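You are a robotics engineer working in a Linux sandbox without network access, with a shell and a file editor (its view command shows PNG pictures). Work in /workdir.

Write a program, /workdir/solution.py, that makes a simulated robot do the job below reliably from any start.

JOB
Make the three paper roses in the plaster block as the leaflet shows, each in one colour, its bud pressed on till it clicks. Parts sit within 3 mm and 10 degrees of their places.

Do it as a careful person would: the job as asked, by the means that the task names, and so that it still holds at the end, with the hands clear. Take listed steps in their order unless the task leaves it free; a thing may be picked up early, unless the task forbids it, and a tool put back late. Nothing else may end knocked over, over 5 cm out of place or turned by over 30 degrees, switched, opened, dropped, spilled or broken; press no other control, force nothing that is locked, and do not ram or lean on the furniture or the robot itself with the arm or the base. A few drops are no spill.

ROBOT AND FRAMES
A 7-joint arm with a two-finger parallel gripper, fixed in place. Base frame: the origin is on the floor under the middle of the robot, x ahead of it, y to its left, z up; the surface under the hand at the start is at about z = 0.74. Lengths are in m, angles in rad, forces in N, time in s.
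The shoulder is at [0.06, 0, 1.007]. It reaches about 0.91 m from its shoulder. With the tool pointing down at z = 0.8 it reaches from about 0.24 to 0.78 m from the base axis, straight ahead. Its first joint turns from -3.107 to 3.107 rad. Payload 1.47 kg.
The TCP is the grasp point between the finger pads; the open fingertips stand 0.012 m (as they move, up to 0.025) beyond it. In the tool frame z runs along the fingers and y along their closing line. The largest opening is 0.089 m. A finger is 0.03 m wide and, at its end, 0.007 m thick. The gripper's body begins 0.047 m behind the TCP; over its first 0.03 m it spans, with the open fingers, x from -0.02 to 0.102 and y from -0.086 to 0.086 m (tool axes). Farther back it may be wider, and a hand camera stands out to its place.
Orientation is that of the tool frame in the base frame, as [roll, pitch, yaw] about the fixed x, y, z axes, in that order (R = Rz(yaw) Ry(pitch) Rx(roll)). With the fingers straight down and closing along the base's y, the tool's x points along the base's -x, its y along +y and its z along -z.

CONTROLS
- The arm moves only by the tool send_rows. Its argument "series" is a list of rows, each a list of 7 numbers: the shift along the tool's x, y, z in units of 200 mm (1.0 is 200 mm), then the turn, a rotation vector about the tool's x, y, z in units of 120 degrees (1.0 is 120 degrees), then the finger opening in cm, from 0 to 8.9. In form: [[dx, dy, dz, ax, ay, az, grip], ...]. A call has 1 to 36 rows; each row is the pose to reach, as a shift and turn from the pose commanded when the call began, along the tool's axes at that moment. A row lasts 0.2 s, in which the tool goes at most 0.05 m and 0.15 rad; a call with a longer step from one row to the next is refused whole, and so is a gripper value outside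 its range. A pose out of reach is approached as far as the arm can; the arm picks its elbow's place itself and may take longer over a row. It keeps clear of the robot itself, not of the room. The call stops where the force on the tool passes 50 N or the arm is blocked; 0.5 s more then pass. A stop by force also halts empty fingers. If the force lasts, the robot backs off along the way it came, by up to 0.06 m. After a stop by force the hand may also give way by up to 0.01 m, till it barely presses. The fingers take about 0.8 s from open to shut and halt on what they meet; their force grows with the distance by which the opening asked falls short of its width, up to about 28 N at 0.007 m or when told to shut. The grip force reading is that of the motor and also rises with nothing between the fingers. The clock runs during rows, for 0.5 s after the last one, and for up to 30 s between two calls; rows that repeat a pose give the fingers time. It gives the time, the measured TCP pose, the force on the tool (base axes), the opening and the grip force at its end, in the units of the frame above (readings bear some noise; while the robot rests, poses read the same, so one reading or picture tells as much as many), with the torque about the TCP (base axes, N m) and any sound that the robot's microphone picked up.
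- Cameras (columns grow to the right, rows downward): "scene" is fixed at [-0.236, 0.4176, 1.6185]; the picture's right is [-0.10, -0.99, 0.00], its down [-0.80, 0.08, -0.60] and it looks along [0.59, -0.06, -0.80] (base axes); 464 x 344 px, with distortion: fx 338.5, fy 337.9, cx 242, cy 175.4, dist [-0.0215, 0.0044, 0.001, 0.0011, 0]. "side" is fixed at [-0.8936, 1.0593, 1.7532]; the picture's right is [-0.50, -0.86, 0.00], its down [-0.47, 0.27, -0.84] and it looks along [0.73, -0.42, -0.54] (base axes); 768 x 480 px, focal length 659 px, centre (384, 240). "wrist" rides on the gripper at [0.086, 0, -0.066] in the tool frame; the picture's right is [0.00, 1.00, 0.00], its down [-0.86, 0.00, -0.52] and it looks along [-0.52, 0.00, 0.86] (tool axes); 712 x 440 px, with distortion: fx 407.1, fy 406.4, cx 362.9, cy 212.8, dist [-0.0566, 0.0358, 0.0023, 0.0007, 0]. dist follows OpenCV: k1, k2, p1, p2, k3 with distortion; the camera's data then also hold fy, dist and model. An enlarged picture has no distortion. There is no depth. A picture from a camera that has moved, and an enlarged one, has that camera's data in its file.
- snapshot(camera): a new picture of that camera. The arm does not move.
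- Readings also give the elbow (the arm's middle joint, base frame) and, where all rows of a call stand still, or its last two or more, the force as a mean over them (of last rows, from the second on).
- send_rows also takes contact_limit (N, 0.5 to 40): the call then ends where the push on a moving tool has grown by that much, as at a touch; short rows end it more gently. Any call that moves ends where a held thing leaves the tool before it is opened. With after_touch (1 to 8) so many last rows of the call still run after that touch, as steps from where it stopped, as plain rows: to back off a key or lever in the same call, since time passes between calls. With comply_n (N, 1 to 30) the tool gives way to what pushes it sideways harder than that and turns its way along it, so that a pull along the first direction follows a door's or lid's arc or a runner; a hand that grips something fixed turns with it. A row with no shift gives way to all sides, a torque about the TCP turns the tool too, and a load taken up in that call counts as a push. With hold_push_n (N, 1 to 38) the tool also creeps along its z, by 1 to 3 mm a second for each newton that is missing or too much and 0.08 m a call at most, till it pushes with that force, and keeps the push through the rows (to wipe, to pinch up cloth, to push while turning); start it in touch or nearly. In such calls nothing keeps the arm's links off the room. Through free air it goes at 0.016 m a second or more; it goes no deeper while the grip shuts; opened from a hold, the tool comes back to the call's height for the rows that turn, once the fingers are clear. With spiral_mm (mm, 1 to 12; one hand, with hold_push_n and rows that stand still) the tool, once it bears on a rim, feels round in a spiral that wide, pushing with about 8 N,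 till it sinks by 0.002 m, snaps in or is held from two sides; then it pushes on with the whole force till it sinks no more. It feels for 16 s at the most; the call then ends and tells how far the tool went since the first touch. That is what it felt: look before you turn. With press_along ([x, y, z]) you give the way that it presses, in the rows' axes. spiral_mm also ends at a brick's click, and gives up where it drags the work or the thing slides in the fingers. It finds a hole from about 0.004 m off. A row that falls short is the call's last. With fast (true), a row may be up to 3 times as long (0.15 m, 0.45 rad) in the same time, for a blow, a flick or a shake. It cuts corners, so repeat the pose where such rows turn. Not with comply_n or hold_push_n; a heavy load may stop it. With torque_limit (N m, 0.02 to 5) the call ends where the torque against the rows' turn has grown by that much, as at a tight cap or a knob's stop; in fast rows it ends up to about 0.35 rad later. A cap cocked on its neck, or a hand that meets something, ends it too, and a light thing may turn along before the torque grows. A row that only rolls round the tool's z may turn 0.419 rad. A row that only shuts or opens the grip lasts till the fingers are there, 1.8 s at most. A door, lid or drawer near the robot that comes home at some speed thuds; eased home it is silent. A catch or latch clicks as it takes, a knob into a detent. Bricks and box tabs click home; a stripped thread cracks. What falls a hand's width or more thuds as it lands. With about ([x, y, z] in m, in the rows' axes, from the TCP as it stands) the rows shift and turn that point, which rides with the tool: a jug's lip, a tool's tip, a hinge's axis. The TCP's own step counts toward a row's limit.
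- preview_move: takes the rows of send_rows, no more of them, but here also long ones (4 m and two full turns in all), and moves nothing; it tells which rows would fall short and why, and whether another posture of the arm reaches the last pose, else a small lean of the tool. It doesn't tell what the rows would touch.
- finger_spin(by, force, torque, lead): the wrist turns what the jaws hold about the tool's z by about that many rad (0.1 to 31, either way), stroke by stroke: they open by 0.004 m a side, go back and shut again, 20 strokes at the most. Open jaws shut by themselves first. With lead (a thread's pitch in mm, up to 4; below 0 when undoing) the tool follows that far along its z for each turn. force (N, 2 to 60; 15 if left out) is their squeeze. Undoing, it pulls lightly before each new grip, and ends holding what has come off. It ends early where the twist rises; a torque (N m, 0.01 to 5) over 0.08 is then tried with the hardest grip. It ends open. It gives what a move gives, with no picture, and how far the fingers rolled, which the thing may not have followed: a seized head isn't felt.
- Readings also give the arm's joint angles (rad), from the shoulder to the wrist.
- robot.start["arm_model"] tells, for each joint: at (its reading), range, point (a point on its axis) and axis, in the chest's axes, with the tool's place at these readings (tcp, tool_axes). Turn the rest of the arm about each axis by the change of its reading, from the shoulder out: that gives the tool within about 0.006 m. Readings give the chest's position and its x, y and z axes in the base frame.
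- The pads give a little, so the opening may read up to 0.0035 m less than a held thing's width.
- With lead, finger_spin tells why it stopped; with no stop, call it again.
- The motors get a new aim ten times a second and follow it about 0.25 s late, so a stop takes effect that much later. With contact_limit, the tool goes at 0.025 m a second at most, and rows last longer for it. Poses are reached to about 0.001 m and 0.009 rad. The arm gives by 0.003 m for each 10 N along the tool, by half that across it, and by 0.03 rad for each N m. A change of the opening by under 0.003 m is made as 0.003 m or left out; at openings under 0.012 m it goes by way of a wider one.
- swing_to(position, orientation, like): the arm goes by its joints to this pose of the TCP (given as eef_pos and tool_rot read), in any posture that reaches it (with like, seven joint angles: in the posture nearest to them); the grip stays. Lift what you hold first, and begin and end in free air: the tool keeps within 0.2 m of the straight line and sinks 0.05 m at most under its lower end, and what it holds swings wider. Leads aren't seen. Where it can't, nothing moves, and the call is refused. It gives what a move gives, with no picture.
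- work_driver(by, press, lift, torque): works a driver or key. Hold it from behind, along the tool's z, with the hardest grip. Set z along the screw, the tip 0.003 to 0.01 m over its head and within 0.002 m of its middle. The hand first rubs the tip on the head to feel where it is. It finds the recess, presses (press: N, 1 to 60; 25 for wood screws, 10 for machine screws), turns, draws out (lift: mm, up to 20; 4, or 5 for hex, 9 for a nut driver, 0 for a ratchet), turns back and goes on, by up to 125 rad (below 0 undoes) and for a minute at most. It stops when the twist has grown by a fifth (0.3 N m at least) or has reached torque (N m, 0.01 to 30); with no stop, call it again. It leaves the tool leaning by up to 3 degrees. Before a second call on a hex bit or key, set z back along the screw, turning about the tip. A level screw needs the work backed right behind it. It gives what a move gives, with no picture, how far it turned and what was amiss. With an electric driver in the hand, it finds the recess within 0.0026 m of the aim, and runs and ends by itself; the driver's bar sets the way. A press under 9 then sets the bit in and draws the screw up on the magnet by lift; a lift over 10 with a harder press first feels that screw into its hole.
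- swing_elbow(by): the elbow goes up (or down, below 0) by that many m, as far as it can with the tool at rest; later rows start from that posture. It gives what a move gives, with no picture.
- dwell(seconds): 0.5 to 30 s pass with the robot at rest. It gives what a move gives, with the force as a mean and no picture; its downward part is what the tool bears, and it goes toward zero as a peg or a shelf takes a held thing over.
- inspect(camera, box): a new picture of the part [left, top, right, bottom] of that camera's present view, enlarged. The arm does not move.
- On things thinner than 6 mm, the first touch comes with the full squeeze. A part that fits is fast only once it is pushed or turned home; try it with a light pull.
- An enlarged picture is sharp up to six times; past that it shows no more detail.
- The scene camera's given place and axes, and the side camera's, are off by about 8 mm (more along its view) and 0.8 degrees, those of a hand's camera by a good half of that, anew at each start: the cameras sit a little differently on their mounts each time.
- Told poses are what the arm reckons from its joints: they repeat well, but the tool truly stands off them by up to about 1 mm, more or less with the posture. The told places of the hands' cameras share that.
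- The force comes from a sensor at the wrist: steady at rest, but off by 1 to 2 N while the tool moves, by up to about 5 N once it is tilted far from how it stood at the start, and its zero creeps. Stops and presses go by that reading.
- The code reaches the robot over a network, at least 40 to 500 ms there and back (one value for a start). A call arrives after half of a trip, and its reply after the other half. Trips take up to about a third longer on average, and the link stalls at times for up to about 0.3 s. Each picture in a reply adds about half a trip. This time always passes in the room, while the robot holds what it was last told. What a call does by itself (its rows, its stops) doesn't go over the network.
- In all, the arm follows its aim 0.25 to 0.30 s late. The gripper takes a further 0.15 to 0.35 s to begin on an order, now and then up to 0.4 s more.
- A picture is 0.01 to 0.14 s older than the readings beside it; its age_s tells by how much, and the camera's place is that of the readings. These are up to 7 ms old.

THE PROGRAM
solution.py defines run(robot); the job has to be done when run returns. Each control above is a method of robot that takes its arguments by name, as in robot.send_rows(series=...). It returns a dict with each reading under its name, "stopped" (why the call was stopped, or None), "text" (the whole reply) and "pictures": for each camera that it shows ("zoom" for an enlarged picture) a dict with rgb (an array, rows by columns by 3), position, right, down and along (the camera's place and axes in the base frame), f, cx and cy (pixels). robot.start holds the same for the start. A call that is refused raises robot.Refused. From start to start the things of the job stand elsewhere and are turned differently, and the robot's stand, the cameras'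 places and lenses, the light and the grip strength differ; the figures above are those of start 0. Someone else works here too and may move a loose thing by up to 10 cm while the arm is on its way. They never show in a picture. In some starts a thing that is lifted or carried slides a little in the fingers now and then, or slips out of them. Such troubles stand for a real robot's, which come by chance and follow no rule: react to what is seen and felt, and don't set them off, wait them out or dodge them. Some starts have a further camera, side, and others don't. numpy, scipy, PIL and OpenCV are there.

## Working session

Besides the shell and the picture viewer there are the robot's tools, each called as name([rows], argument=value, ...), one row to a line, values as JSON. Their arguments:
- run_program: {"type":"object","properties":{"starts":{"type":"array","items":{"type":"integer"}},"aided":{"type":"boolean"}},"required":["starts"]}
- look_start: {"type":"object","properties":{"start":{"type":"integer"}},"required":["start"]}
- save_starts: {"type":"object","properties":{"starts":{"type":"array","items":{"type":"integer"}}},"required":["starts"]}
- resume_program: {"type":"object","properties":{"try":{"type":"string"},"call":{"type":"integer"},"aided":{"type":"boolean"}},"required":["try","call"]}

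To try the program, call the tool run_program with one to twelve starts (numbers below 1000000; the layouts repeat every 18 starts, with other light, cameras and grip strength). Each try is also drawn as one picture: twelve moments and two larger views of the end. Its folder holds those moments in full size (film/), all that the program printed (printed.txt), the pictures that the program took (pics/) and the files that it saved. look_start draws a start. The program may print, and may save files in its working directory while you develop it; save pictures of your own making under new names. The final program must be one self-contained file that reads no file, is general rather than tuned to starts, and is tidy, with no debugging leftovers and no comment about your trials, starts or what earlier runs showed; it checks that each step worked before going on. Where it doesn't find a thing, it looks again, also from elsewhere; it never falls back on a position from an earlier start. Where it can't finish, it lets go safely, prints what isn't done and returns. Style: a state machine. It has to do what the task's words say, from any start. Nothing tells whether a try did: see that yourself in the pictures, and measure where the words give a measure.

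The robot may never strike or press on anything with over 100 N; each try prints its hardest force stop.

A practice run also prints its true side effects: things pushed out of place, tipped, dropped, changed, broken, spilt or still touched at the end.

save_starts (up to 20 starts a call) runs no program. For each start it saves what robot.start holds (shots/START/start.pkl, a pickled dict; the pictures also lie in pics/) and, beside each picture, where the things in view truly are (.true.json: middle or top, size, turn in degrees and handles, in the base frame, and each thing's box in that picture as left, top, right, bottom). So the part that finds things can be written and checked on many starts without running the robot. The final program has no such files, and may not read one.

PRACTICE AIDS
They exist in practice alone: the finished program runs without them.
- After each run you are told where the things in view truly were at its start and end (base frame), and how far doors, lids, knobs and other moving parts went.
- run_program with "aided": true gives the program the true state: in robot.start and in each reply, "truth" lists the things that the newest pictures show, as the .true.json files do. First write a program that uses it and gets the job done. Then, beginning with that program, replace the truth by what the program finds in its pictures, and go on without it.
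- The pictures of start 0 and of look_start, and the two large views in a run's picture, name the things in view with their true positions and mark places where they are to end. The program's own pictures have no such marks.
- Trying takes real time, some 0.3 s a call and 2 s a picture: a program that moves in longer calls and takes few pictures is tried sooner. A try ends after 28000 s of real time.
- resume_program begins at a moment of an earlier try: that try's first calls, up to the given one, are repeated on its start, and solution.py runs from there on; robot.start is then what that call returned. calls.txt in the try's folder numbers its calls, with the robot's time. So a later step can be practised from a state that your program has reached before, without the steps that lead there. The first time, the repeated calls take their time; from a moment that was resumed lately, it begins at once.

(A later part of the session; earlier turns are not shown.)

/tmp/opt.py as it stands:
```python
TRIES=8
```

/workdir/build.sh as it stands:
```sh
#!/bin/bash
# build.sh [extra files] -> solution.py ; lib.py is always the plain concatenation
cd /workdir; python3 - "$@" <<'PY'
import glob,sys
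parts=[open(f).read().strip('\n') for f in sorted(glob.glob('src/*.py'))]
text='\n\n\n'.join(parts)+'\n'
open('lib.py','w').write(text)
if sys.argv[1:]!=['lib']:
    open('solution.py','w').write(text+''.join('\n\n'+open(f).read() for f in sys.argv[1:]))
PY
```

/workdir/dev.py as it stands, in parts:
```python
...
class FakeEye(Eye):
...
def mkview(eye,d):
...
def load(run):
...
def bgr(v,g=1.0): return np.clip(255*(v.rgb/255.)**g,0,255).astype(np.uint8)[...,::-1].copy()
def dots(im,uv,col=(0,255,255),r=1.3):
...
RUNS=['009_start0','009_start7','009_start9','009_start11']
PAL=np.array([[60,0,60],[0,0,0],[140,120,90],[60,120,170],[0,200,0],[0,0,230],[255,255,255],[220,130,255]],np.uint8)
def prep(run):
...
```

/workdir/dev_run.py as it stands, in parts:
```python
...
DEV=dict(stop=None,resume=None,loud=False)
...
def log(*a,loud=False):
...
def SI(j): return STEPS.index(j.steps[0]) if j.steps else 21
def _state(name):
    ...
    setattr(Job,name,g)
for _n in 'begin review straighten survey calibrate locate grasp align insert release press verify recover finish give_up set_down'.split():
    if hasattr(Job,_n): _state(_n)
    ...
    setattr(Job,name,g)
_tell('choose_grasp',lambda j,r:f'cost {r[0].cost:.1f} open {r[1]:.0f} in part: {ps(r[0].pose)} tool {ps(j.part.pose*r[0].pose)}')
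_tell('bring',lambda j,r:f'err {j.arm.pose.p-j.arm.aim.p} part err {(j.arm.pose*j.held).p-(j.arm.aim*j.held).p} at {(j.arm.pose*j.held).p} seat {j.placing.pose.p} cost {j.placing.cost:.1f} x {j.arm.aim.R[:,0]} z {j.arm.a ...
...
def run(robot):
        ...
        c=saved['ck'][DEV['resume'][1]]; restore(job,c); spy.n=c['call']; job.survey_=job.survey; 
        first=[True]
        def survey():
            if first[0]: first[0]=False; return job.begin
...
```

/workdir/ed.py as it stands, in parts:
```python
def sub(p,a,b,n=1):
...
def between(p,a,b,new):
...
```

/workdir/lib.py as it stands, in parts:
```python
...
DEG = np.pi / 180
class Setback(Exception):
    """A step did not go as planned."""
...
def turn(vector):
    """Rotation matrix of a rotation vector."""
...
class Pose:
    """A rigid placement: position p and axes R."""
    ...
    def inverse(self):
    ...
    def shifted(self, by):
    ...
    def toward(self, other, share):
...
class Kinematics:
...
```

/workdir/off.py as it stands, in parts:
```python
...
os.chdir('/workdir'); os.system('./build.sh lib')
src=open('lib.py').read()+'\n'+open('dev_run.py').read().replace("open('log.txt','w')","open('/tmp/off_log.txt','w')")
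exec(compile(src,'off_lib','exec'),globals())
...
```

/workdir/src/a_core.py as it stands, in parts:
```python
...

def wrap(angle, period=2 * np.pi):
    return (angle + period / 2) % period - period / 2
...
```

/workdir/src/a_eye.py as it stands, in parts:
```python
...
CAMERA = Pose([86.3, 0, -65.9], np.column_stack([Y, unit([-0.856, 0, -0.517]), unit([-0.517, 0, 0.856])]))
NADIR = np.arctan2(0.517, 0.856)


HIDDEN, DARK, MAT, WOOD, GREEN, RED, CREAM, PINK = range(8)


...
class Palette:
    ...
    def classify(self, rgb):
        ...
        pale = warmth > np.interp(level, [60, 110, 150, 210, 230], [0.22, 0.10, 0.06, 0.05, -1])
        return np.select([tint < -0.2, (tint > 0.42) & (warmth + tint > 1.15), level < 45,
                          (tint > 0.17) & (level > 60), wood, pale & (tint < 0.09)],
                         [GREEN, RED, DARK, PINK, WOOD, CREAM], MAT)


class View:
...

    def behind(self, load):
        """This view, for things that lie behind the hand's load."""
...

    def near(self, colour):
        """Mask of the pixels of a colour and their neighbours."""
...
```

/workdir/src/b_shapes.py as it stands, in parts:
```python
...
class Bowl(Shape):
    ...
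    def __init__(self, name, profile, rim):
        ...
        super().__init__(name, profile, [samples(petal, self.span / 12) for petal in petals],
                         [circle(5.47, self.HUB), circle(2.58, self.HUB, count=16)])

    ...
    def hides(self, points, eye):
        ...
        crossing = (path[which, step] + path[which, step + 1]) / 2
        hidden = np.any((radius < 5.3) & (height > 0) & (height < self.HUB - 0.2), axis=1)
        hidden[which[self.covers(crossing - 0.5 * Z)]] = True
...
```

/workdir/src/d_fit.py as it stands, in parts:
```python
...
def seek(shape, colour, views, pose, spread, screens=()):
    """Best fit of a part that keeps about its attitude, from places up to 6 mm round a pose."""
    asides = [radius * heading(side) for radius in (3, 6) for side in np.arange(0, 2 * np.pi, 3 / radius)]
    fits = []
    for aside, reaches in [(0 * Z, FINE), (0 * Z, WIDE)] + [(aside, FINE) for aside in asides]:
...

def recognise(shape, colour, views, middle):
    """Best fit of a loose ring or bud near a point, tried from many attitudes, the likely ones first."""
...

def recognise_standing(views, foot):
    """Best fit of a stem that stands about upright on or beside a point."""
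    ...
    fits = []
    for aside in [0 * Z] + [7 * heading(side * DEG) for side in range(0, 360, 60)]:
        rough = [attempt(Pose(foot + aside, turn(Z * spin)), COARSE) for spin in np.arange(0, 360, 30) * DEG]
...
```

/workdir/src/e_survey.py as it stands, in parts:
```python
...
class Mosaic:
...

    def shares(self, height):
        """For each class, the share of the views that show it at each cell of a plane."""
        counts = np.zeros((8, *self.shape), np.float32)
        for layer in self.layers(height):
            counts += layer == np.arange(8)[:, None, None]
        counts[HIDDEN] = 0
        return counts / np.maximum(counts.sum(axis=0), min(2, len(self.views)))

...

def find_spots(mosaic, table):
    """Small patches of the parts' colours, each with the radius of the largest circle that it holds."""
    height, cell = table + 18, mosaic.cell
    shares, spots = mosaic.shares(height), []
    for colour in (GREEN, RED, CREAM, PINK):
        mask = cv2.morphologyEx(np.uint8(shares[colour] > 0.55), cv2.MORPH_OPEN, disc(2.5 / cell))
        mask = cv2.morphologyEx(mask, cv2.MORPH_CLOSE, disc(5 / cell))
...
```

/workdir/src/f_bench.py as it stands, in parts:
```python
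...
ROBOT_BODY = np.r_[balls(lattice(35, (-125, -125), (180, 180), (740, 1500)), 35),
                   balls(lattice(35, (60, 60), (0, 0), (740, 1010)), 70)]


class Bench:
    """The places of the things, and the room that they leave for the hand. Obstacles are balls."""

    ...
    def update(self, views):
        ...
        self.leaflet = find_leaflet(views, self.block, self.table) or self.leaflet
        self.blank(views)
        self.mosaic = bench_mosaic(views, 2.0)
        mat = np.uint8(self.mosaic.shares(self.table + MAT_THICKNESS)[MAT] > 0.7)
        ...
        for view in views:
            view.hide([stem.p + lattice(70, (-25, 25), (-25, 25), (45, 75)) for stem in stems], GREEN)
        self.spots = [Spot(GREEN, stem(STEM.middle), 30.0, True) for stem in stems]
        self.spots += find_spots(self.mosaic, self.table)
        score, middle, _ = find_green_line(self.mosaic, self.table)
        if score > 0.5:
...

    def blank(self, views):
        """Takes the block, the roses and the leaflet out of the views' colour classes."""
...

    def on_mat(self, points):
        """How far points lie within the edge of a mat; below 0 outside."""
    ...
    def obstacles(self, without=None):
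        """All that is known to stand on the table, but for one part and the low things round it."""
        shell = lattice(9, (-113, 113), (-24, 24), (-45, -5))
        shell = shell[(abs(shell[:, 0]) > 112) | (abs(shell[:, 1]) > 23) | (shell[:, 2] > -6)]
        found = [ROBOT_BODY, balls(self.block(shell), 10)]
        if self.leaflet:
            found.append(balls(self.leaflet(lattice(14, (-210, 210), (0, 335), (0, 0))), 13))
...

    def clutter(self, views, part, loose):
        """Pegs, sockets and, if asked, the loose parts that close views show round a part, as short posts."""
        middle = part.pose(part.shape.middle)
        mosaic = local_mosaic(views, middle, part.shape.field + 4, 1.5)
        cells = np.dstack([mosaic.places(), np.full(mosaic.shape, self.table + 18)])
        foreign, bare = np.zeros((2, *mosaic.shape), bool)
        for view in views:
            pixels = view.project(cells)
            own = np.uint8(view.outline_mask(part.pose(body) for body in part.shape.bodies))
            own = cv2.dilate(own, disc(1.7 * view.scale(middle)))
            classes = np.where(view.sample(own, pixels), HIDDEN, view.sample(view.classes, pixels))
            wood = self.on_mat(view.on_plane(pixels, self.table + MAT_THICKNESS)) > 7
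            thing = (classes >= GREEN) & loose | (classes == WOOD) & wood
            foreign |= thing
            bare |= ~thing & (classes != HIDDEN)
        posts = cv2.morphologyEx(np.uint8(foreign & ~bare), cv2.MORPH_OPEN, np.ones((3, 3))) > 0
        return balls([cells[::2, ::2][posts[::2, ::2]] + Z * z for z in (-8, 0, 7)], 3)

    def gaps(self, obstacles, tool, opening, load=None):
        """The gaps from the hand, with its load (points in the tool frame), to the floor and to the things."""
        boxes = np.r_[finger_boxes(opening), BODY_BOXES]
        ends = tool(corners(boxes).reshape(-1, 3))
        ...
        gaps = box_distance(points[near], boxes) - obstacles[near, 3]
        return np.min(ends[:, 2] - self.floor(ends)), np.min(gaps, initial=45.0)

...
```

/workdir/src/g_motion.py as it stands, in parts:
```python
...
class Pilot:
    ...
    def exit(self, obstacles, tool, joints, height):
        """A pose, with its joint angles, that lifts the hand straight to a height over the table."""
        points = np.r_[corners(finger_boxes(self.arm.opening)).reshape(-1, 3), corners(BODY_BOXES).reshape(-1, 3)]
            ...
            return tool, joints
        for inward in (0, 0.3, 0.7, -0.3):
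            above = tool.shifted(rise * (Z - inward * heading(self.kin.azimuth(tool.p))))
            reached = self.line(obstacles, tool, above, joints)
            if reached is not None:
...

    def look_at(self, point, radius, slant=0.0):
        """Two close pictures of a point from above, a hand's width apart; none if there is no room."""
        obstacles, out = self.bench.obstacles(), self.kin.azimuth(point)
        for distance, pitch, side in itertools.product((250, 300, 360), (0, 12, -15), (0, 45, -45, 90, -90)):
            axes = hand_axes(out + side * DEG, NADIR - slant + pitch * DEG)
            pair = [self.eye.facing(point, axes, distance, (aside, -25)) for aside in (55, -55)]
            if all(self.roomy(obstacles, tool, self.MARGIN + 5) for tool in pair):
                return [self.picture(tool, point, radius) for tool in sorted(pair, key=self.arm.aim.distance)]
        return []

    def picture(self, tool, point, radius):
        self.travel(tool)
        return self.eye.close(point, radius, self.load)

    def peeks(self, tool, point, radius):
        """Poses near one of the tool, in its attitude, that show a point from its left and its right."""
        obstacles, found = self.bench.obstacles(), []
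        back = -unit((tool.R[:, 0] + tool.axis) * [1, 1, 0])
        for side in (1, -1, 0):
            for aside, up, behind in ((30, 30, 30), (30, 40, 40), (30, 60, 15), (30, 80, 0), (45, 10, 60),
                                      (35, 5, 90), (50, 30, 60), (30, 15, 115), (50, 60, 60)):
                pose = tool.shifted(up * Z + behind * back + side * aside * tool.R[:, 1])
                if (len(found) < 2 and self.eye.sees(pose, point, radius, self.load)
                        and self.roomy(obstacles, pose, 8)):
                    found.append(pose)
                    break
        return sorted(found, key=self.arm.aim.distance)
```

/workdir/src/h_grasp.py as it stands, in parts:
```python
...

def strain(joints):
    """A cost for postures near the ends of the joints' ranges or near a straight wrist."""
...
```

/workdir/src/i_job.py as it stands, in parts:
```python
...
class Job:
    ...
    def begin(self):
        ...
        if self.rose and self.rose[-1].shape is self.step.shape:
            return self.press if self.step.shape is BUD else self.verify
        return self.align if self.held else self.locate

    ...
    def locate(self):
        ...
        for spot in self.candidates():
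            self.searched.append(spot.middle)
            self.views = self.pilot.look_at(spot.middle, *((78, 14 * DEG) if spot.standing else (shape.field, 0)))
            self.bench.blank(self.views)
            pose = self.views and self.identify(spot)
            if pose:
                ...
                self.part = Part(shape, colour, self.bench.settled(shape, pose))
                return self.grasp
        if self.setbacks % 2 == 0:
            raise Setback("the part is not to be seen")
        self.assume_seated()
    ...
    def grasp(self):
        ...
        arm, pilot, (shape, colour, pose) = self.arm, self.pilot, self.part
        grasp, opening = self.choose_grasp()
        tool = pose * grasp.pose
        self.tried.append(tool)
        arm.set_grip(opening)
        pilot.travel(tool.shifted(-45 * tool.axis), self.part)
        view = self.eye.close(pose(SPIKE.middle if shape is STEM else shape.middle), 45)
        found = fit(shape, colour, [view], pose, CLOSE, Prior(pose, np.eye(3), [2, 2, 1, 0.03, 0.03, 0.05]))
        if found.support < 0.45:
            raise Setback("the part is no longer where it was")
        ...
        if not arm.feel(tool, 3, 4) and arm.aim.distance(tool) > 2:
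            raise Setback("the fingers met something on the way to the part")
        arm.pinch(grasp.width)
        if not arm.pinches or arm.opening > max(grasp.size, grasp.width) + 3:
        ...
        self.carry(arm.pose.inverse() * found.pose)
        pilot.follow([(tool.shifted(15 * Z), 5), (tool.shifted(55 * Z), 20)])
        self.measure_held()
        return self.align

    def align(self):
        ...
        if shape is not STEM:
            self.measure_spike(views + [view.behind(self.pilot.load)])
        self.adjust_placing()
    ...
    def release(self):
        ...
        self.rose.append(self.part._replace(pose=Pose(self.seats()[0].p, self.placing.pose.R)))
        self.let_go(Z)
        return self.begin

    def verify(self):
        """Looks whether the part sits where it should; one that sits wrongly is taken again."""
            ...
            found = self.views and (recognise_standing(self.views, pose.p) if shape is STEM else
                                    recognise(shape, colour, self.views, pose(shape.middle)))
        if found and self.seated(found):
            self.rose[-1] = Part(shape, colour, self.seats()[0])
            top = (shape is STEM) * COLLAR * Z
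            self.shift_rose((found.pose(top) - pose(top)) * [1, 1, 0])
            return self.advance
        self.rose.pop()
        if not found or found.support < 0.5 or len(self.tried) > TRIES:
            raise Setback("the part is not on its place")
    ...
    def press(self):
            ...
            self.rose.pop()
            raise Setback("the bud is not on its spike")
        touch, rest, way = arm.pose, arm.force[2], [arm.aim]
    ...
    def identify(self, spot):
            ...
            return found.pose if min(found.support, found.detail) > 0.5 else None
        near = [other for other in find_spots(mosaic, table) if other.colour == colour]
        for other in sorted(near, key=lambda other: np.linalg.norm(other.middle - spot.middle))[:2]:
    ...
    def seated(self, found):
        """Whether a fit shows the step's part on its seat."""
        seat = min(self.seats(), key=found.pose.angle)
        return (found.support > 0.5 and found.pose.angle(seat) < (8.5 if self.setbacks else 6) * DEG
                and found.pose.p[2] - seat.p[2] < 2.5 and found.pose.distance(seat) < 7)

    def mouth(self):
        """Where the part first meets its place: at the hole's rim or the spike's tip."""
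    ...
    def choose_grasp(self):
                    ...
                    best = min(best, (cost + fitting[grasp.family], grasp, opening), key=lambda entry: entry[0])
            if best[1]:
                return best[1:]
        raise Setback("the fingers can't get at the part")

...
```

View /workdir/v/a.png

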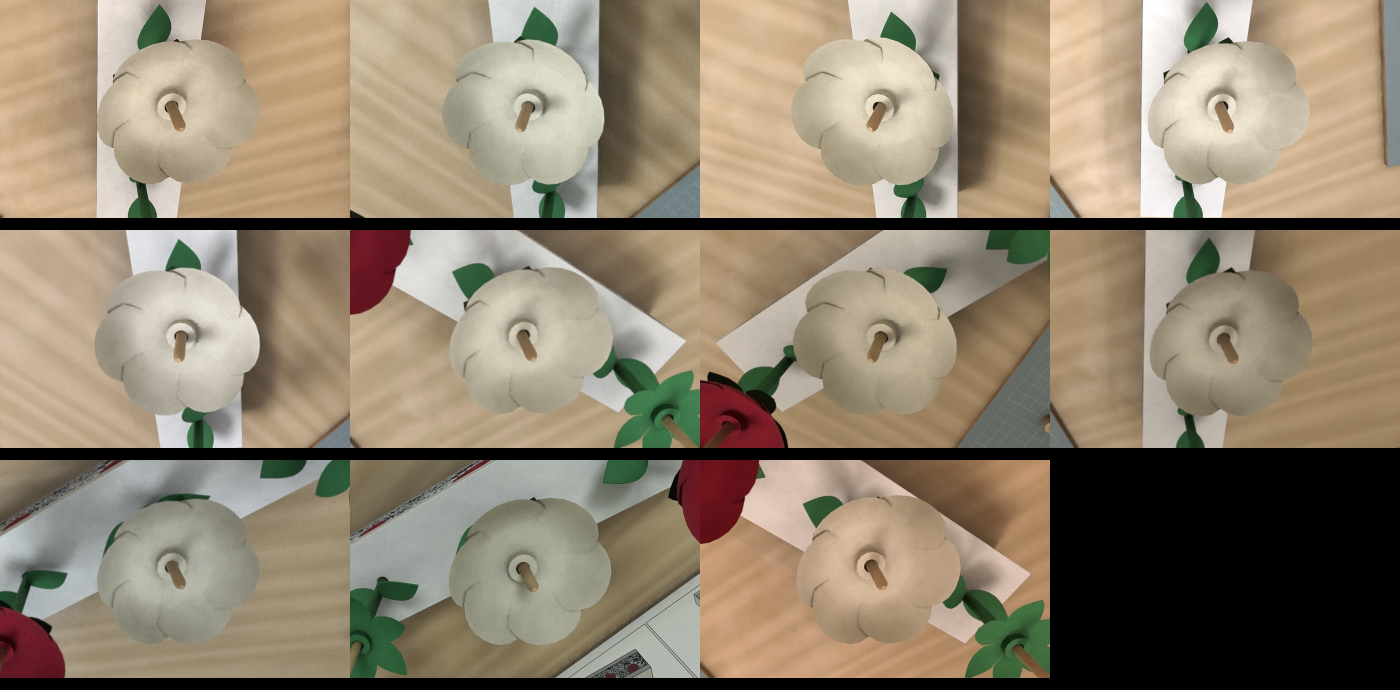

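```bash
cd /workdir && cat > t_r.py <<'EOF'
from sv import *
ims=[];lab=[]
for n in (18,19,20,22,24,27):
    run=f'030_start{n}'
    s=pickle.load(open(f'runs/{run}/store.pkl','rb')); eye=FakeEye(); eye.mount=Pose(*s['mount']); eye.palette=Palette.__new__(Palette); eye.palette.mat=s['mat']
    ck=pickle.load(open(f'runs/{run}/ck.pkl','rb'))['ck']; c=ck[max(ck)]
    for r in range(3):
        vs=[mkview(eye,d) for d in s['views'] if d['state']==f'{18+r}:review'][-2:]
        rose=[Part(SH[a],b,Pose(*p)) for a,b,p in c['roses'][r]]; bud=rose[-1]
        t=time.time(); f=recognise(BUD,bud.colour,vs,bud.pose(BUD.middle)); t=time.time()-t
        g=max((fit(BUD,bud.colour,vs,bud.pose*Pose(0*Z,turn(Z*a*DEG)),CLOSE,screens=rose[:-1]) for a in range(0,360,20)),key=merit)
        print(n,r,'%.1fs rec %.2f %.2f'%(t,f.support,f.detail),f.pose.p-bud.pose.p,'%.0f'%(f.pose.tilt/DEG),'| scr %.2f %.2f n %d'%(g.support,g.detail,g.count),g.pose.p-bud.pose.p,'%.0f'%(g.pose.tilt/DEG))
        im=bgr(vs[0],.8); h,w=im.shape[:2]; ims.append(im[h//2-150:h//2+150,w//2-170:w//2+170]); lab.append(f'{n} {r}')
mont(ims,'v/a.png',6,240,212,labels=lab)
EOF
python3 t_r.py
```

```text
18 0 3.5s rec 0.81 0.69 [-0.42 -0.15  1.02] 1 | scr 0.81 0.68 n 171 [-0.42 -0.15  1.02] 1
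18 1 3.6s rec 0.79 0.71 [ 0.29 -0.53  1.55] 1 | scr 0.76 0.71 n 168 [ 0.25 -0.45  2.15] 0
18 2 3.7s rec 0.78 0.86 [-0.7  -0.1   1.67] 0 | scr 0.78 0.86 n 171 [-0.7  -0.13  1.64] 0
19 0 3.7s rec 0.75 0.66 [ 0.97 -0.47 -0.5 ] 3 | scr 0.77 0.59 n 162 [ 0.49 -0.66  0.53] 0
19 1 3.7s rec 0.76 0.86 [-0.8   0.16  1.06] 1 | scr 0.77 0.84 n 170 [-0.8   0.16  1.16] 1
19 2 2.9s rec 0.75 0.66 [-0.28  0.25  0.77] 1 | scr 0.75 0.66 n 172 [-0.27  0.25  0.65] 1
20 0 3.1s rec 0.76 0.80 [-0.8  -0.04 29.44] 179 | scr 0.82 0.55 n 164 [-0.8   0.06  0.34] 0
20 1 3.0s rec 0.80 0.76 [-0.33 -0.86  0.64] 1 | scr 0.80 0.77 n 169 [-0.32 -0.84  0.58] 1
20 2 3.1s rec 0.81 0.74 [ 0.13 -0.04  1.57] 0 | scr 0.81 0.71 n 166 [0.23 0.03 1.59] 0
22 0 4.6s rec 0.74 0.77 [ 0.38  0.34 28.57] 179 | scr 0.78 0.61 n 171 [ 0.31 -0.37  2.04] 1
22 1 3.1s rec 0.81 0.72 [-0.45  0.19  1.91] 1 | scr 0.81 0.72 n 170 [-0.45  0.18  1.9 ] 1
22 2 3.0s rec 0.78 0.69 [-0.5   0.1   1.48] 1 | scr 0.78 0.69 n 166 [-0.47  0.1   1.36] 1
24 0 2.9s rec 0.78 0.48 [-0.01  0.88  0.39] 0 | scr 0.78 0.51 n 162 [-0.02  0.88  0.53] 0
24 1 2.9s rec 0.77 0.55 [0.12 0.15 0.97] 0 | scr 0.78 0.55 n 169 [0.12 0.15 0.98] 0
24 2 3.1s rec 0.79 0.74 [ 0.15 -0.24  0.55] 1 | scr 0.79 0.75 n 171 [ 0.15 -0.24  0.55] 1
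27 0 4.7s rec 0.71 0.63 [-0.14 -0.26 -2.06] 1 | scr 0.71 0.64 n 170 [-0.15 -0.2  -2.22] 1
27 1 3.2s rec 0.79 0.76 [ 0.42 -0.7  -1.31] 1 | scr 0.78 0.75 n 171 [ 0.42 -0.7  -1.31] 1
27 2 3.4s rec 0.77 0.73 [-0.21 -0.34 -0.47] 1 | scr 0.78 0.73 n 173 [-0.21 -0.33 -0.47] 1
```

View /workdir/v/a.png

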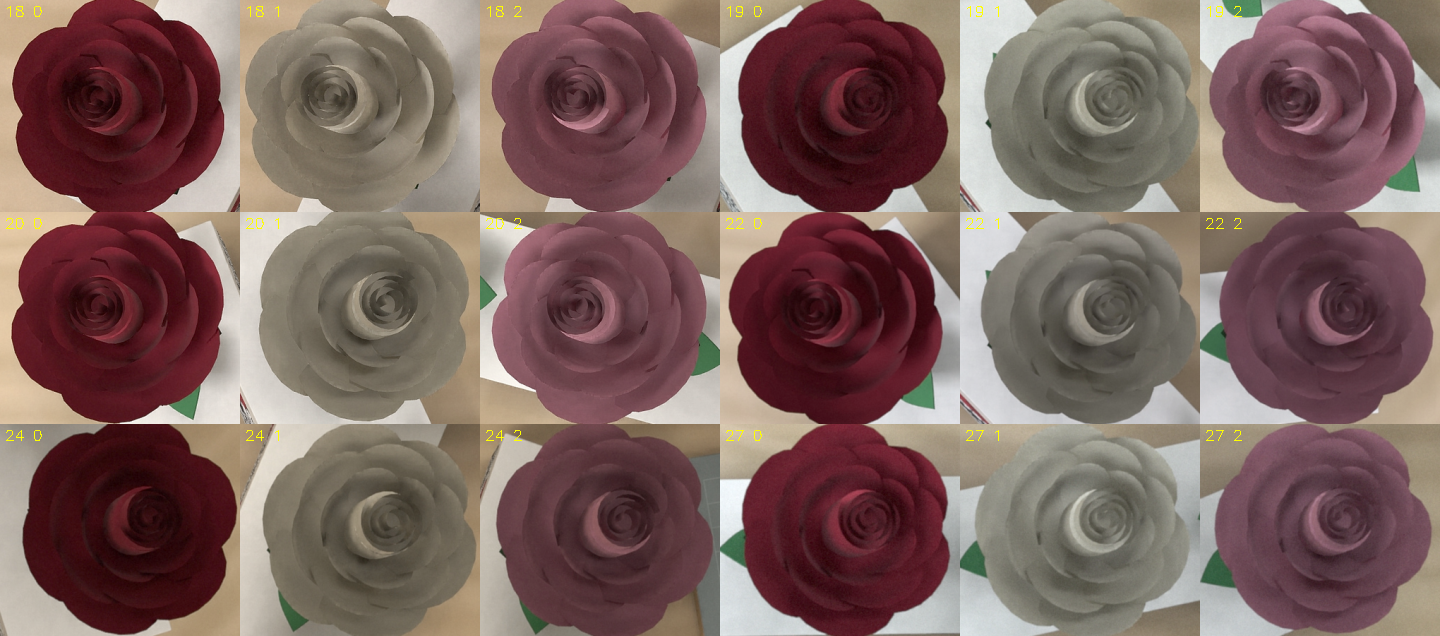

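```bash
cd /workdir && cp -r src /tmp/src_030 && cat ed.py
python3 - <<'EOF'
from ed import *
E='src/a_eye.py'
sub(E,'''HIDDEN, DARK, MAT, WOOD, GREEN, RED, CREAM, PINK = range(8)
''','''HIDDEN, DARK, MAT, WOOD, GREEN, RED, CREAM, PINK, PLASTER = range(9)
COLOURS = GREEN, RED, CREAM, PINK
''')
sub(E,'''NADIR = np.arctan2(0.517, 0.856)


''','''NADIR = np.arctan2(0.517, 0.856)
''')
sub(E,'''        return np.select([tint < -0.2, (tint > 0.42) & (warmth + tint > 1.15), level < 45,
                          (tint > 0.17) & (level > 60), wood, pale & (tint < 0.09)],
                         [GREEN, RED, DARK, PINK, WOOD, CREAM], MAT)
''','''        red = (tint > 0.42) & (warmth + tint > 1.15)
        pink = tint > np.interp(level, [25, 32, 55, 65], [1, 0.28, 0.25, 0.17])
        return np.select([tint < -0.2, red, pink, level < 45, wood, pale & (tint < 0.09)],
                         [GREEN, RED, PINK, DARK, WOOD, CREAM], MAT)

    def is_white(self, rgb):
        """Which pixels are whiter than the cream paper."""
        warmth, tint, _ = chroma(rgb)
        return (warmth - self.mat[0] < 0.17) & (tint - self.mat[1] > -0.2)
''')
between(E,'    def behind(self, load):','    def near(self','''    def behind(self, bodies):
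        """This view, for things that lie behind these convex bodies."""
        self.screens += [self.tool.local(body) for body in bodies]
        self.forget()
        return self

''')
S='src/e_survey.py'
sub(S,'''    def shares(self, height):
        """For each class, the share of the views that show it at each cell of a plane."""
        counts = np.zeros((8, *self.shape), np.float32)
        for layer in self.layers(height):
            counts += layer == np.arange(8)[:, None, None]
        counts[HIDDEN] = 0
''','''    def shares(self, height, blind=(HIDDEN, PLASTER)):
        """For each class, the share of the views that show it at each cell of a plane. Blind ones don't count."""
        counts = np.zeros((PLASTER + 1, *self.shape), np.float32)
        for layer in self.layers(height):
            counts += layer == np.arange(PLASTER + 1)[:, None, None]
        counts[list(blind)] = 0
''')
sub(S,'''def find_spots(mosaic, table):
    """Small patches of the parts' colours, each with the radius of the largest circle that it holds."""
    height, cell = table + 18, mosaic.cell
    shares, spots = mosaic.shares(height), []
    for colour in (GREEN, RED, CREAM, PINK):
''','''def find_spots(mosaic, height, blind):
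    """Small patches of the parts' colours, each with the radius of the largest circle that it holds."""
    shares, cell, spots = mosaic.shares(height, blind), mosaic.cell, []
    for colour in COLOURS:
''')
B='src/b_shapes.py'
sub(B,'''[circle(5.47, self.HUB), circle(2.58, self.HUB, count=16)])''','''[circle(5.47, self.HUB), circle(2.58, self.HUB, count=16), circle(2.58, 0, count=16)])''')
sub(B,'''        hidden = np.any((radius < 5.3) & (height > 0) & (height < self.HUB - 0.2), axis=1)''','''        hidden = np.any((radius < 5.3) & (height > 0) & (height < self.HUB - 0.2), axis=1)''')
F='src/d_fit.py'
between(F,'def recognise(shape, colour, views, middle):','def recognise_standing','''def recognise(shape, colour, views, middle, reach=7):
    """Best fit of a loose ring or bud near a point, tried from many places and attitudes, the likely ones first."""
    if isinstance(shape, Bowl):
        groups = [[(0, 1), (25, 6), (180, 1)], [(50, 10), (75, 12), (100, 12)], [(125, 10), (155, 6)]]
        spins = np.array([0, 20, -20]) * DEG
    else:
        groups = [[(90, 18)], [(0, 1), (65, 12), (115, 12), (180, 1)], [(35, 8), (145, 8)]]
        spins = np.arange(0, 360, 20) * DEG
    fits = []
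    for radius, rank in sorted(itertools.product(range(0, reach + 1, 7), range(3)), key=lambda s: s[0] + 8 * s[1]):
        attitudes = [turn(side * tilt * DEG) for tilt, count in groups[rank] for side in compass(count)]
        starts = [Pose(middle + radius * side - R @ shape.middle, R)
                  for side in compass(max(1, radius - 1)) for R in attitudes]
        rough = sorted((fit(shape, colour, views, start, COARSE) for start in starts), key=merit)[-5:]
        fits += [fit(shape, colour, views, r.pose * Pose(0 * Z, turn(Z * spin)), CLOSE)
                 for r in rough for spin in spins]
        if max(fits, key=merit).support > 0.75:
            break
    return max(fits, key=merit)


''')
sub(F,'''    asides = [radius * heading(side) for radius in (3, 6) for side in np.arange(0, 2 * np.pi, 3 / radius)]
''','''    asides = [*3 * compass(7), *6 * compass(13)]
''')
sub(F,'''    for aside in [0 * Z] + [7 * heading(side * DEG) for side in range(0, 360, 60)]:''','''    for aside in [0 * Z, *7 * compass(6)]:''')
sub('src/a_core.py','''def wrap(angle''','''def compass(count):
    """So many level directions, evenly spread."""
    return np.array([heading(2 * np.pi * k / count) for k in range(count)])


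def wrap(angle''')
N='src/f_bench.py'
sub(N,'''            view.hide([stem.p + lattice(70, (-25, 25), (-25, 25), (45, 75)) for stem in stems], GREEN)
''','''            leaves = view.outline_mask(stem.p + lattice(70, (-25, 25), (-25, 25), (45, 75)) for stem in stems)
            view.classes[leaves & (view.classes == GREEN)] = HIDDEN
''')
sub(N,'''        self.spots += find_spots(self.mosaic, self.table)
''','''        self.spots += self.loose_spots(self.mosaic)
''')
sub(N,'''        self.blank(views)
        self.mosaic''','''        self.blank(views, self.table)
        self.mosaic''')
between(N,'    def blank(self, views):','    def on_mat(','''    def blank(self, views, height):
        """Takes the block and the leaflet out of the views' classes, and covers the roses as seen over a height."""
        bodies = [part.pose(body) for rose in self.roses for part in rose for body in part.shape.bodies]
        bodies = [np.concatenate(body + lattice(5, *[(-2.5, 2.5)] * 3)[:, None])
                  for body in bodies if body[:, 2].max() > height + 12]
        known = [self.block(lattice(300, (-121, 121), (-32, 32), (-50, 2)))]
        if self.leaflet:
            known.append(self.leaflet(lattice(500, (-214, 214), (-4, 345), (0, 0))))
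            known.append(self.leaflet.p + lattice(500, (-214, 214), (0, 190), (0, 0))
                         @ (self.leaflet.R @ turn(-X * LEAFLET_SLOPE)).T)
        for view in views:
            classes, top = view.behind(bodies).classes, view.outline_mask([self.block(BLOCK.points)])
            classes[view.outline_mask(known) & ~top] = HIDDEN
            classes[top & (classes != HIDDEN) & view.eye.palette.is_white(view.rgb)] = PLASTER

    def loose_spots(self, mosaic):
        """The patches of the parts' colours on the table and on the block."""
        return ([spot for spot in find_spots(mosaic, self.table + 18, (HIDDEN, PLASTER))
                 if self.off_block(spot.middle) > 3]
                + [spot for spot in find_spots(mosaic, self.block.p[2] + 12, (HIDDEN,))
                   if self.off_block(spot.middle) < 10])

    def off_block(self, point):
        """How far a point lies beside the block; below 0 over it."""
        return np.max(abs(self.block.local(point)[:2]) - BLOCK_SIZE[:2] / 2)

    def shade(self, eye, point):
        """How deeply the roses' heads cut into the sight of a part that lies lower."""
        heads = [rose[0].pose((COLLAR + 15) * Z) - point for rose in self.roses if len(rose) > 1]
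        return sum(max(0.0, 55 - np.linalg.norm(np.cross(head, unit(eye - point)))) for head in heads if head[2] > 50)

''')
sub(N,'''        shell = lattice(9, (-113, 113), (-24, 24), (-45, -5))
        shell = shell[(abs(shell[:, 0]) > 112) | (abs(shell[:, 1]) > 23) | (shell[:, 2] > -6)]
        found = [ROBOT_BODY, balls(self.block(shell), 10)]
''','''        found = [ROBOT_BODY, balls(self.block(BLOCK_EDGES), 1)]
''')
sub(N,'''                   balls(lattice(35, (60, 60), (0, 0), (740, 1010)), 70)]
''','''                   balls(lattice(35, (60, 60), (0, 0), (740, 1010)), 70)]
BLOCK_BOX = np.array([((-119, 119), (-30, 30), (-50, 0))], float)
BLOCK_EDGES = np.concatenate([BLOCK.points] + [lattice(5, (x, x), (y, y), (-50, 0))
                                               for x in (-118, 118) for y in (-29, 29)])
''')
sub(N,'''        return np.min(ends[:, 2] - self.floor(ends)), np.min(gaps, initial=45.0)''','''        floor = min(np.min(ends[:, 2] - self.floor(ends)), box_distance(self.block.local(ends), BLOCK_BOX).min())
        return floor, np.min(gaps, initial=45.0)''')
sub(N,'''part.shape.field + 4, 1.5)''','''part.shape.field + 4, 1.0)''')
sub(N,'''            thing = (classes >= GREEN) & loose | (classes == WOOD) & wood
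            foreign |= thing
            bare |= ~thing & (classes != HIDDEN)
''','''            thing = np.isin(classes, COLOURS) & loose | (classes == WOOD) & wood
            foreign |= thing
            bare |= ~thing & ~np.isin(classes, (HIDDEN, PLASTER))
''')
sub(N,'''        return balls([cells[::2, ::2][posts[::2, ::2]] + Z * z for z in (-8, 0, 7)], 3)''','''        return balls([cells[::3, ::3][posts[::3, ::3]] + Z * z for z in (-8, 0, 7)], 3)''')
EOF
grep -n "hide(" src/*.py; cat > t_r.py <<'EOF'
from off import *
import sv
V=sv.views('030_start27'); j=offline('030_start27',16)
def conv(v): 
    w=View.__new__(View); w.__dict__.update(v.__dict__); w.eye=j.eye; w.tool=Pose(v.tool.p,v.tool.R); return w
vs=[conv(V[i]) for i in (167,168)]
n,p,R,_,_=V[167].d['fits'][-1]; j.part=Part(BUD,CREAM,Pose(p,R)); j.views=vs; j.bench.blank(vs,750)
print(j.bench.clutter(vs,j.part,True)); g,o=j.choose_grasp(); print(g.cost,o,(j.part.pose*g.pose).p)
V=sv.views('030_start28'); vs=[conv(V[i]) for i in (148,149)]
t=time.time(); r=recognise(SMALL,PINK,vs,np.array([392,-350,757.])); print(r.support,r.detail,r.pose.p,r.pose.tilt,time.time()-t)
t=time.time(); r=recognise(SMALL,PINK,vs,np.array([430,-300,757.])); print(r.support,r.detail,r.pose.p,r.pose.tilt,time.time()-t)
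EOF
python3 t_r.py
```

```text
def sub(p,a,b,n=1):
    p='/workdir/'+p; s=open(p).read(); assert s.count(a)>=1,(p,a); open(p,'w').write(s.replace(a,b) if n==0 else s.replace(a,b,n))
def between(p,a,b,new):
    p='/workdir/'+p; s=open(p).read(); i=s.index(a); j=s.index(b,i) if b else len(s); open(p,'w').write(s[:i]+new+s[j:])
[]
1.25 27.6 [335.05 447.28 776.26]
0.9211958561195747 0.932992700958066 [ 389.18 -347.47  760.89] 0.008056784562834167 0.37329721450805664
0.1548760469536277 0.8188527826342386 [ 439.7  -315.77  771.76] 1.7166734609357173 6.302111387252808
```

```bash
cd /workdir && cat > t_r.py <<'EOF'
from off import *
import sv
from mont import mont
V=sv.views('030_start27'); j=offline('030_start27',16)
def conv(v): 
    w=View.__new__(View); w.__dict__.update(v.__dict__); w.eye=j.eye; w.tool=Pose(v.tool.p,v.tool.R); return w
vs=[conv(V[i]) for i in (167,168,169)]
n,p,R,_,_=V[167].d['fits'][-1]; j.part=Part(BUD,CREAM,Pose(p,R)); j.views=vs[:2]; j.bench.blank(vs,750)
g,o=j.choose_grasp(); tool=j.part.pose*g.pose; ims=[]
PAL=np.r_[sv.PAL,[[128,128,128]]].astype(np.uint8)
for v in vs:
    im=sv.bgr(v); c=PAL[v.classes]
    for b in corners(finger_boxes(o))[[0,3]]: sv.dots(im,v.project(tool(b)),(0,0,255),2)
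    ims+=[im,c]
print(tool(corners(finger_boxes(o))[0])[:,2])
for v in vs[:2]:
    m=(v.classes==WOOD); cnt,lab,st,ce=cv2.connectedComponentsWithStats(np.uint8(m))
    for k in range(1,cnt):
        if 5<st[k,4]<900: print(st[k],v.on_plane(ce[k],750),v.on_plane(ce[k],757),v.scale(p))
mont(ims,'v/a.png',4,370,250)
EOF
python3 t_r.py
```

```text
[770.24 754.55 770.24 754.55 764.37 748.68 764.37 748.68]
[468 295  12  11 102] [352.33 434.09 750.  ] [352.83 433.69 757.  ] 3.463633992637082
[701 111  11  28 228] [441.64 441.13 750.  ] [437.11 442.02 757.  ] 3.4813658716231948
[448 296  15  11 137] [351.84 434.14 750.  ] [349.75 435.22 757.  ] 3.4813658716231948
[ 61 383  14  17 177] [241.32 469.15 750.  ] [242.24 469.28 757.  ] 3.4813658716231948
[  0 386   7   7  18] [225.13 479.06 750.  ] [226.49 478.93 757.  ] 3.4813658716231948
[  0 407   3   4  10] [221.67 474.58 750.  ] [223.12 474.56 757.  ] 3.4813658716231948
[  0 412   7   9  22] [221.2  472.34 750.  ] [222.67 472.38 757.  ] 3.4813658716231948
```

View /workdir/v/a.png

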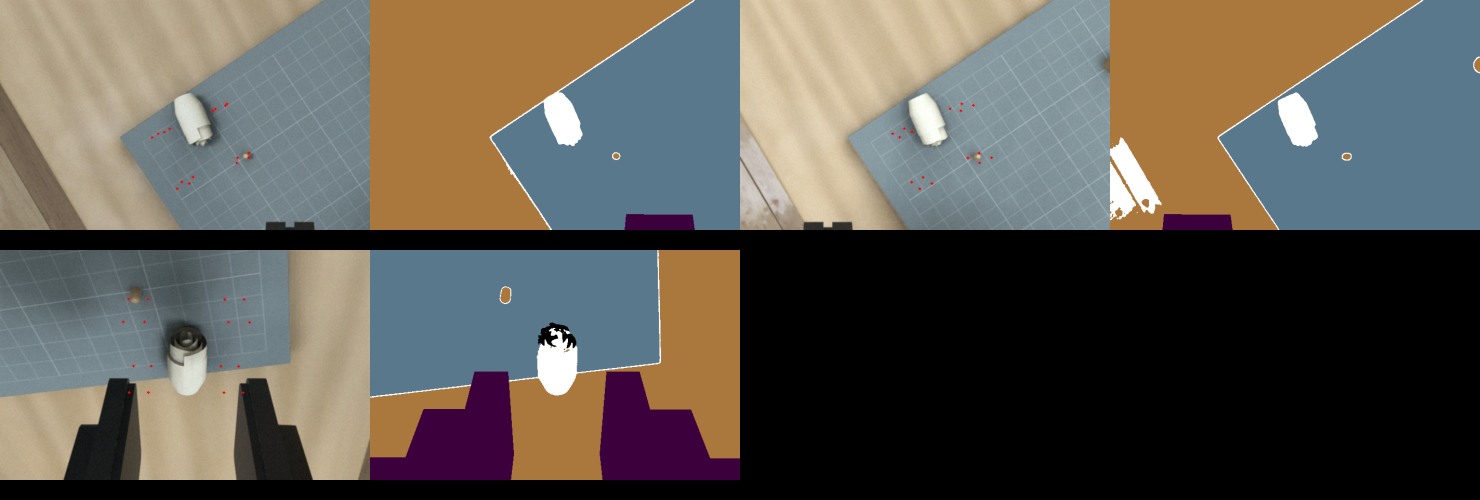

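```bash
cd /workdir && python3 - <<'EOF'
from ed import *
N='src/f_bench.py'
between(N,'    def clutter(self','    def gaps(','''    def clutter(self, views, part, loose):
        """Pins, pegs, sockets and, if asked, the loose parts that close views show round a part, as short posts."""
        middle, found = part.pose(part.shape.middle), []
        places = local_mosaic(views, middle, part.shape.field + 4, 1.0).places()
        for height, rises in ((11, (-1, 3)), (18, (0, 7))):
            cells = np.insert(places, 2, self.table + height, axis=2)
            foreign, bare = np.zeros((2, *cells.shape[:2]), bool)
            for view in views:
                pixels = view.project(cells)
                own = np.uint8(view.outline_mask(part.pose(body) for body in part.shape.bodies))
                own = cv2.dilate(own, disc(1.7 * view.scale(middle)))
                classes = np.where(view.sample(own, pixels), HIDDEN, view.sample(view.classes, pixels))
                wood = self.on_mat(view.on_plane(pixels, self.table + MAT_THICKNESS)) > 7
                thing = np.isin(classes, COLOURS) & loose | (classes == WOOD) & wood
                foreign |= thing
                bare |= ~thing & ~np.isin(classes, (HIDDEN, PLASTER))
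            posts = cv2.morphologyEx(np.uint8(foreign & ~bare), cv2.MORPH_OPEN, np.ones((3, 3))) > 0
            found += [cells[::3, ::3][posts[::3, ::3]] + rise * Z for rise in rises]
        return balls(np.concatenate(found), 3)

''')
G='src/g_motion.py'
sub(G,'''        for inward in (0, 0.3, 0.7, -0.3):
            above = tool.shifted(rise * (Z - inward * heading(self.kin.azimuth(tool.p))))
''','''        out, back = heading(self.kin.azimuth(tool.p)), tool.axis * [1, 1, 0] / min(tool.axis[2], -0.6)
        for aside in (0 * Z, -0.3 * out, -0.7 * out, 0.3 * out, back):
            above = tool.shifted(rise * (Z + aside))
''')
sub(G,'''that lifts the hand straight to a height over the table''','''that lifts the hand in a straight line to a height over the table''')
between(G,'    def look_at(self','    def picture(','''    def look_at(self, point, radius, slant=0.0):
        """Two close pictures of a point from above, past the roses, a hand's width apart; none if there is no room."""
        def shade(pair):
            return sum(self.bench.shade(tool(self.eye.mount.p), point) for tool in pair) // 12

        obstacles, out = self.bench.obstacles(), self.kin.azimuth(point)
        pairs = [[self.eye.facing(point, hand_axes(out + side * DEG, NADIR - slant + pitch * DEG), distance, (aside, -25))
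                  for aside in (55, -55)]
                 for distance, pitch, side in itertools.product((250, 300, 360), (0, 12, -15, -30, 25),
                                                                (0, 45, -45, 90, -90, 130, -130))]
        for pair in sorted(pairs, key=shade):
            if all(self.roomy(obstacles, tool, self.MARGIN + 5) for tool in pair):
                return [self.picture(tool, point, radius) for tool in sorted(pair, key=self.arm.aim.distance)]
        return []

    def lift(self, upright, without):
        """Takes the load straight up; unless it must stay upright, backward where something is in the way."""
        def room(way):
            return min(self.bench.clearance(obstacles, tool.shifted(share * way), self.arm.opening, self.load)
                       for share in (0.4, 0.7, 1))

        tool, obstacles = self.arm.aim, self.bench.obstacles(without)
        up, back = 55 * Z, 10 * Z - 55 * tool.axis
        if upright or room(up) > min(3, room(back)):
            self.follow([(tool.shifted(15 * Z), 5), (tool.shifted(up), 20)])
        else:
            self.follow([(tool.shifted(7 * Z), 4), (tool.shifted(back), 12)])

''')
H='src/h_grasp.py'
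sub(H,'''def strain(joints):''','''def dragging(pilot, obstacles, part, tried):
    """The best way to draw a part into the open: the pose with the shut fingertips on it, and their shift."""
    def room(tool, shifts):
        return min(bench.clearance(obstacles, tool.shifted(shift), 0) for shift in shifts)

    bench, middle, ways = pilot.bench, part.pose(part.shape.middle), []
    points = part.pose(np.outer((20, 60, 100), Z)) if part.shape is STEM else [middle]
    gains = []
    for shift in 60 * compass(12):
        gap = np.min(cdist([middle + shift], obstacles[:, :3]) - obstacles[:, 3], initial=60)
        gains.append((min(gap, bench.off_block(middle + shift)) + 0.1 * min(0, bench.on_mat(middle + shift)), shift))
    for point, side, pitch in itertools.product(points, range(0, 360, 15), (0, 20, -20, 40, -40, 55, -55)):
        axes = hand_axes(side * DEG, pitch * DEG)
        tool = Pose(point + 15 * np.sign(pitch) * axes[:, 0] + 2 * Z - finger_reach(0) * axes[:, 2], axes)
        gap = room(tool, (0 * Z, 20 * Z, 20 * Z - 45 * tool.axis))
        if gap > 0.5:
            cost = abs(pitch) + 6 * max(0.0, 4 - gap) + 30 * sum(tool.angle(old) < 30 * DEG for old in tried)
            ways += [(cost - 2 * gain, tool, shift) for gain, shift in gains]
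    for _, tool, shift in sorted(ways, key=lambda way: way[0]):
        if (room(tool, [share * shift + 2 * Z for share in (0.1, 0.25, 0.5, 1)] + [shift + 40 * Z]) > 0.5
                and all(pilot.reaches(obstacles, tool.shifted(by)) for by in (20 * Z - 45 * tool.axis, 0 * Z, shift))):
            return tool, shift
    raise Setback("the fingers can't get at the part")


def strain(joints):''')
J='src/i_job.py'
sub(J,'''            return self.press if self.step.shape is BUD else self.verify
        return self.align''','''            return self.verify
        return self.align''')
sub(J,'''            self.searched.append(spot.middle)
            self.views = self.pilot.look_at(spot.middle, *((78, 14 * DEG) if spot.standing else (shape.field, 0)))
            self.bench.blank(self.views)
''','''            self.views = self.pilot.look_at(spot.middle, *((78, 14 * DEG) if spot.standing else (shape.field, 0)))
            self.bench.blank(self.views, spot.middle[2])
''')
sub(J,'''                return self.grasp
        if self.setbacks % 2 == 0:''','''                return self.grasp
            self.searched.append(spot.middle)
        if self.setbacks % 2 == 0:''')
sub(J,'''        grasp, opening = self.choose_grasp()
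        tool = pose * grasp.pose
''','''        grasp, opening = self.choose_grasp()
        if grasp is None:
            return self.drag
        tool = pose * grasp.pose
''')
sub(J,'''shape.middle), 45)
        found = fit(''','''shape.middle), 45)
        self.bench.blank([view], pose(shape.middle)[2])
        found = fit(''')
sub(J,'''> 2:
            raise Setback("the fingers met''','''> 2:
            self.tried += [tool] * 2
            raise Setback("the fingers met''')
sub(J,'''        pilot.follow([(tool.shifted(15 * Z), 5), (tool.shifted(55 * Z), 20)])
        self.measure_held()
        return self.align
''','''        pilot.lift(shape is STEM and pose.tilt < 30 * DEG, self.part)
        self.measure_held()
        return self.align

    def drag(self):
        """Draws a part that no grasp can get at into the open, with the shut fingertips pressed lightly on it."""
        arm, pilot = self.arm, self.pilot
        obstacles = np.r_[self.bench.obstacles(self.part), self.bench.clutter(self.views, self.part, False)]
        tool, shift = dragging(pilot, obstacles, self.part, self.tried)
        self.tried.append(tool)
        arm.set_grip(0)
        pilot.travel(tool.shifted(20 * Z - 45 * tool.axis), self.part)
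        pilot.slide(tool.shifted(20 * Z), 15)
        arm.feel(tool.shifted(-4 * Z), 1.5, 3)
        arm.feel(arm.aim.shifted(shift), 5, 10)
        pilot.slide(arm.aim.shifted(15 * Z - 25 * tool.axis), 10)
        raise Setback("the part lay out of the fingers' reach")
''')
sub(J,'''        self.let_go(Z)
        return self.begin

    def verify''','''        self.let_go(Z)
        return self.press if self.step.shape is BUD else self.verify

    def verify''')
sub(J,'''recognise(shape, colour, self.views, pose(shape.middle)))''','''recognise(shape, colour, self.views, pose(shape.middle), 14))''')
sub(J,'''            top = (shape is STEM) * COLLAR * Z
            self.shift_rose((found.pose(top) - pose(top)) * [1, 1, 0])
            return self.advance''','''            top = COLLAR * Z if shape is STEM else shape.middle
            self.shift_rose((found.pose(top) - pose(top)) * [1, 1, 0])
            return self.press if shape is BUD else self.advance''')
sub(J,'''            self.rose.pop()
            raise Setback("the bud is not on its spike")''','''            raise Setback("the bud is not on its spike")''')
sub(J,'''        near = [other for other in find_spots(mosaic, table) if other.colour == colour]''','''        near = [other for other in self.bench.loose_spots(mosaic) if other.colour == colour]''')
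sub(J,'''        seat = min(self.seats(), key=found.pose.angle)
''','''        seat = min(self.seats(), key=found.pose.angle)
        if self.step.shape is BUD:
            return (found.support > 0.6 and abs(found.pose.axis[2]) > 0.97
                    and np.linalg.norm(found.pose(BUD.middle) - seat(BUD.middle)) < 8)
''')
sub(J,'''            if best[1]:
                return best[1:]
        raise Setback("the fingers can't get at the part")''','''            if best[1]:
                break
        return best[1:]''')
sub(J,'''view.behind(self.pilot.load)''','''view.behind([view.tool(self.pilot.load)])''')
sub('dev_run.py',"give_up set_down'","give_up set_down drag'")
sub('dev_run.py',"lambda j,r:f'cost {r[0].cost:.1f}","lambda j,r:r[0] and f'cost {r[0].cost:.1f}")
sub('dev.py',"[220,130,255]]","[220,130,255],[128,128,128]]")
EOF
python3 t_r.py | head -1
cat > inj.py <<'EOF'
# injected slips: DEV['p'][layer] = chance; DEV['near'] = share of them that happen at the rose
_align=Job.align; _bring=Job.bring; _rng=None; _done=set(); _due=[None]
def _drop(j):
    a=j.arm; g=a.grip; p=(a.pose*j.held).p; a.set_grip(g+24); a.set_grip(g)
    log(f'INJECTED {SI(j)} {j.step.shape.name} at {np.int32(p-j.mouth())} from mouth',loud=DEV.get('tell'))
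    j.check_held()
def align(j):
    global _rng
    a=j.arm; k=SI(j)
    if _rng is None: _rng=np.random.default_rng(int(abs(j.bench.block.p[0])*100)+DEV.get('seed',0))
    if k not in _done and not (j.step.shape is STEM and j.part.pose.tilt>.5):
        _done.add(k)
        if _rng.random()<DEV.get('p',{}).get(k//3,0):
            if _rng.random()<DEV.get('near',.5): _due[0]=k
            else:
                here=(a.pose*j.held).p
                for _ in range(30):
                    s=_rng.uniform(*DEV.get('span',(0.05,0.8))); p=here+s*(j.mouth()-here); p[2]=j.bench.table+_rng.uniform(110,230)
                    R=a.aim.R@turn(Y*_rng.uniform(-15,25)*DEG*(j.step.shape not in(STEM,BUD)))@turn(X*_rng.uniform(-20,20)*DEG)
                    tool=Pose(p-R@j.held.p,R)
                    if j.pilot.roomy(j.bench.obstacles(),tool,28):
                        j.pilot.travel(tool); _drop(j)
    return _align(j)
def bring(j,pose,*a):
    if _due[0]==SI(j):
        _due[0]=None; goal=pose*j.held.inverse(); s=_rng.uniform(0.2,1)
        t=j.arm.aim.toward(goal,s); t=Pose([*(t.p[:2]+_rng.normal(0,3,2)),max(t.p[2],goal.p[2]-8)],t.R)
        j.pilot.follow([(Pose([*j.arm.aim.p[:2],max(t.p[2],j.arm.aim.p[2])],j.arm.aim.R),10),(t,20)]); _drop(j)
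    return _bring(j,pose,*a)
Job.align=align; Job.bring=bring; _state('align')
_give=Job.give_up
def give_up(j):
    st=j.step; log(f'GAVE UP {st.shape and st.shape.name} {st.rose}',loud=True)
    with suppress(Exception):
        if j.held: j.set_down()
    j.let_go(Z)
    j.steps=[s for s in j.steps if s.rose!=st.rose]; j.steps.insert(0,st)
    return j.advance
Job.give_up=give_up
EOF
python3 ck.py 030_start26; grep -n "call" runs/030_start26/log.txt | grep -E "5:(survey|set_down|verify|locate)" | head -4
```

```text
[765.55 749.55 765.55 749.55 765.18 749.18 765.18 749.18]
{0: 48, 1: 85, 2: 121, 3: 344, 4: 374, 5: 403}
556:5:locate calyx 2 call 403 t 727 real 951
599:5:set_down calyx 2 call 429 t 770 real 999
606:5:survey calyx 2 call 435 t 786 real 1014
642:5:verify calyx 2 call 469 t 831 real 1073
```

```bash
cd /workdir && python3 - <<'EOF'
from ed import *
sub('dev_run.py',"""        first=[True]
""","""        first=[len(DEV['resume'])<3]
        if not first[0]: job.arm.aim=job.arm.pose; job.arm.grip=job.arm.opening; job.setbacks=1; spy.n=DEV['resume'][2]
""")
EOF
./mk.sh "DEV['resume']=('030_start26',5,435); DEV['stop']=6; TRIES=5"
```

```text
(no output)
```

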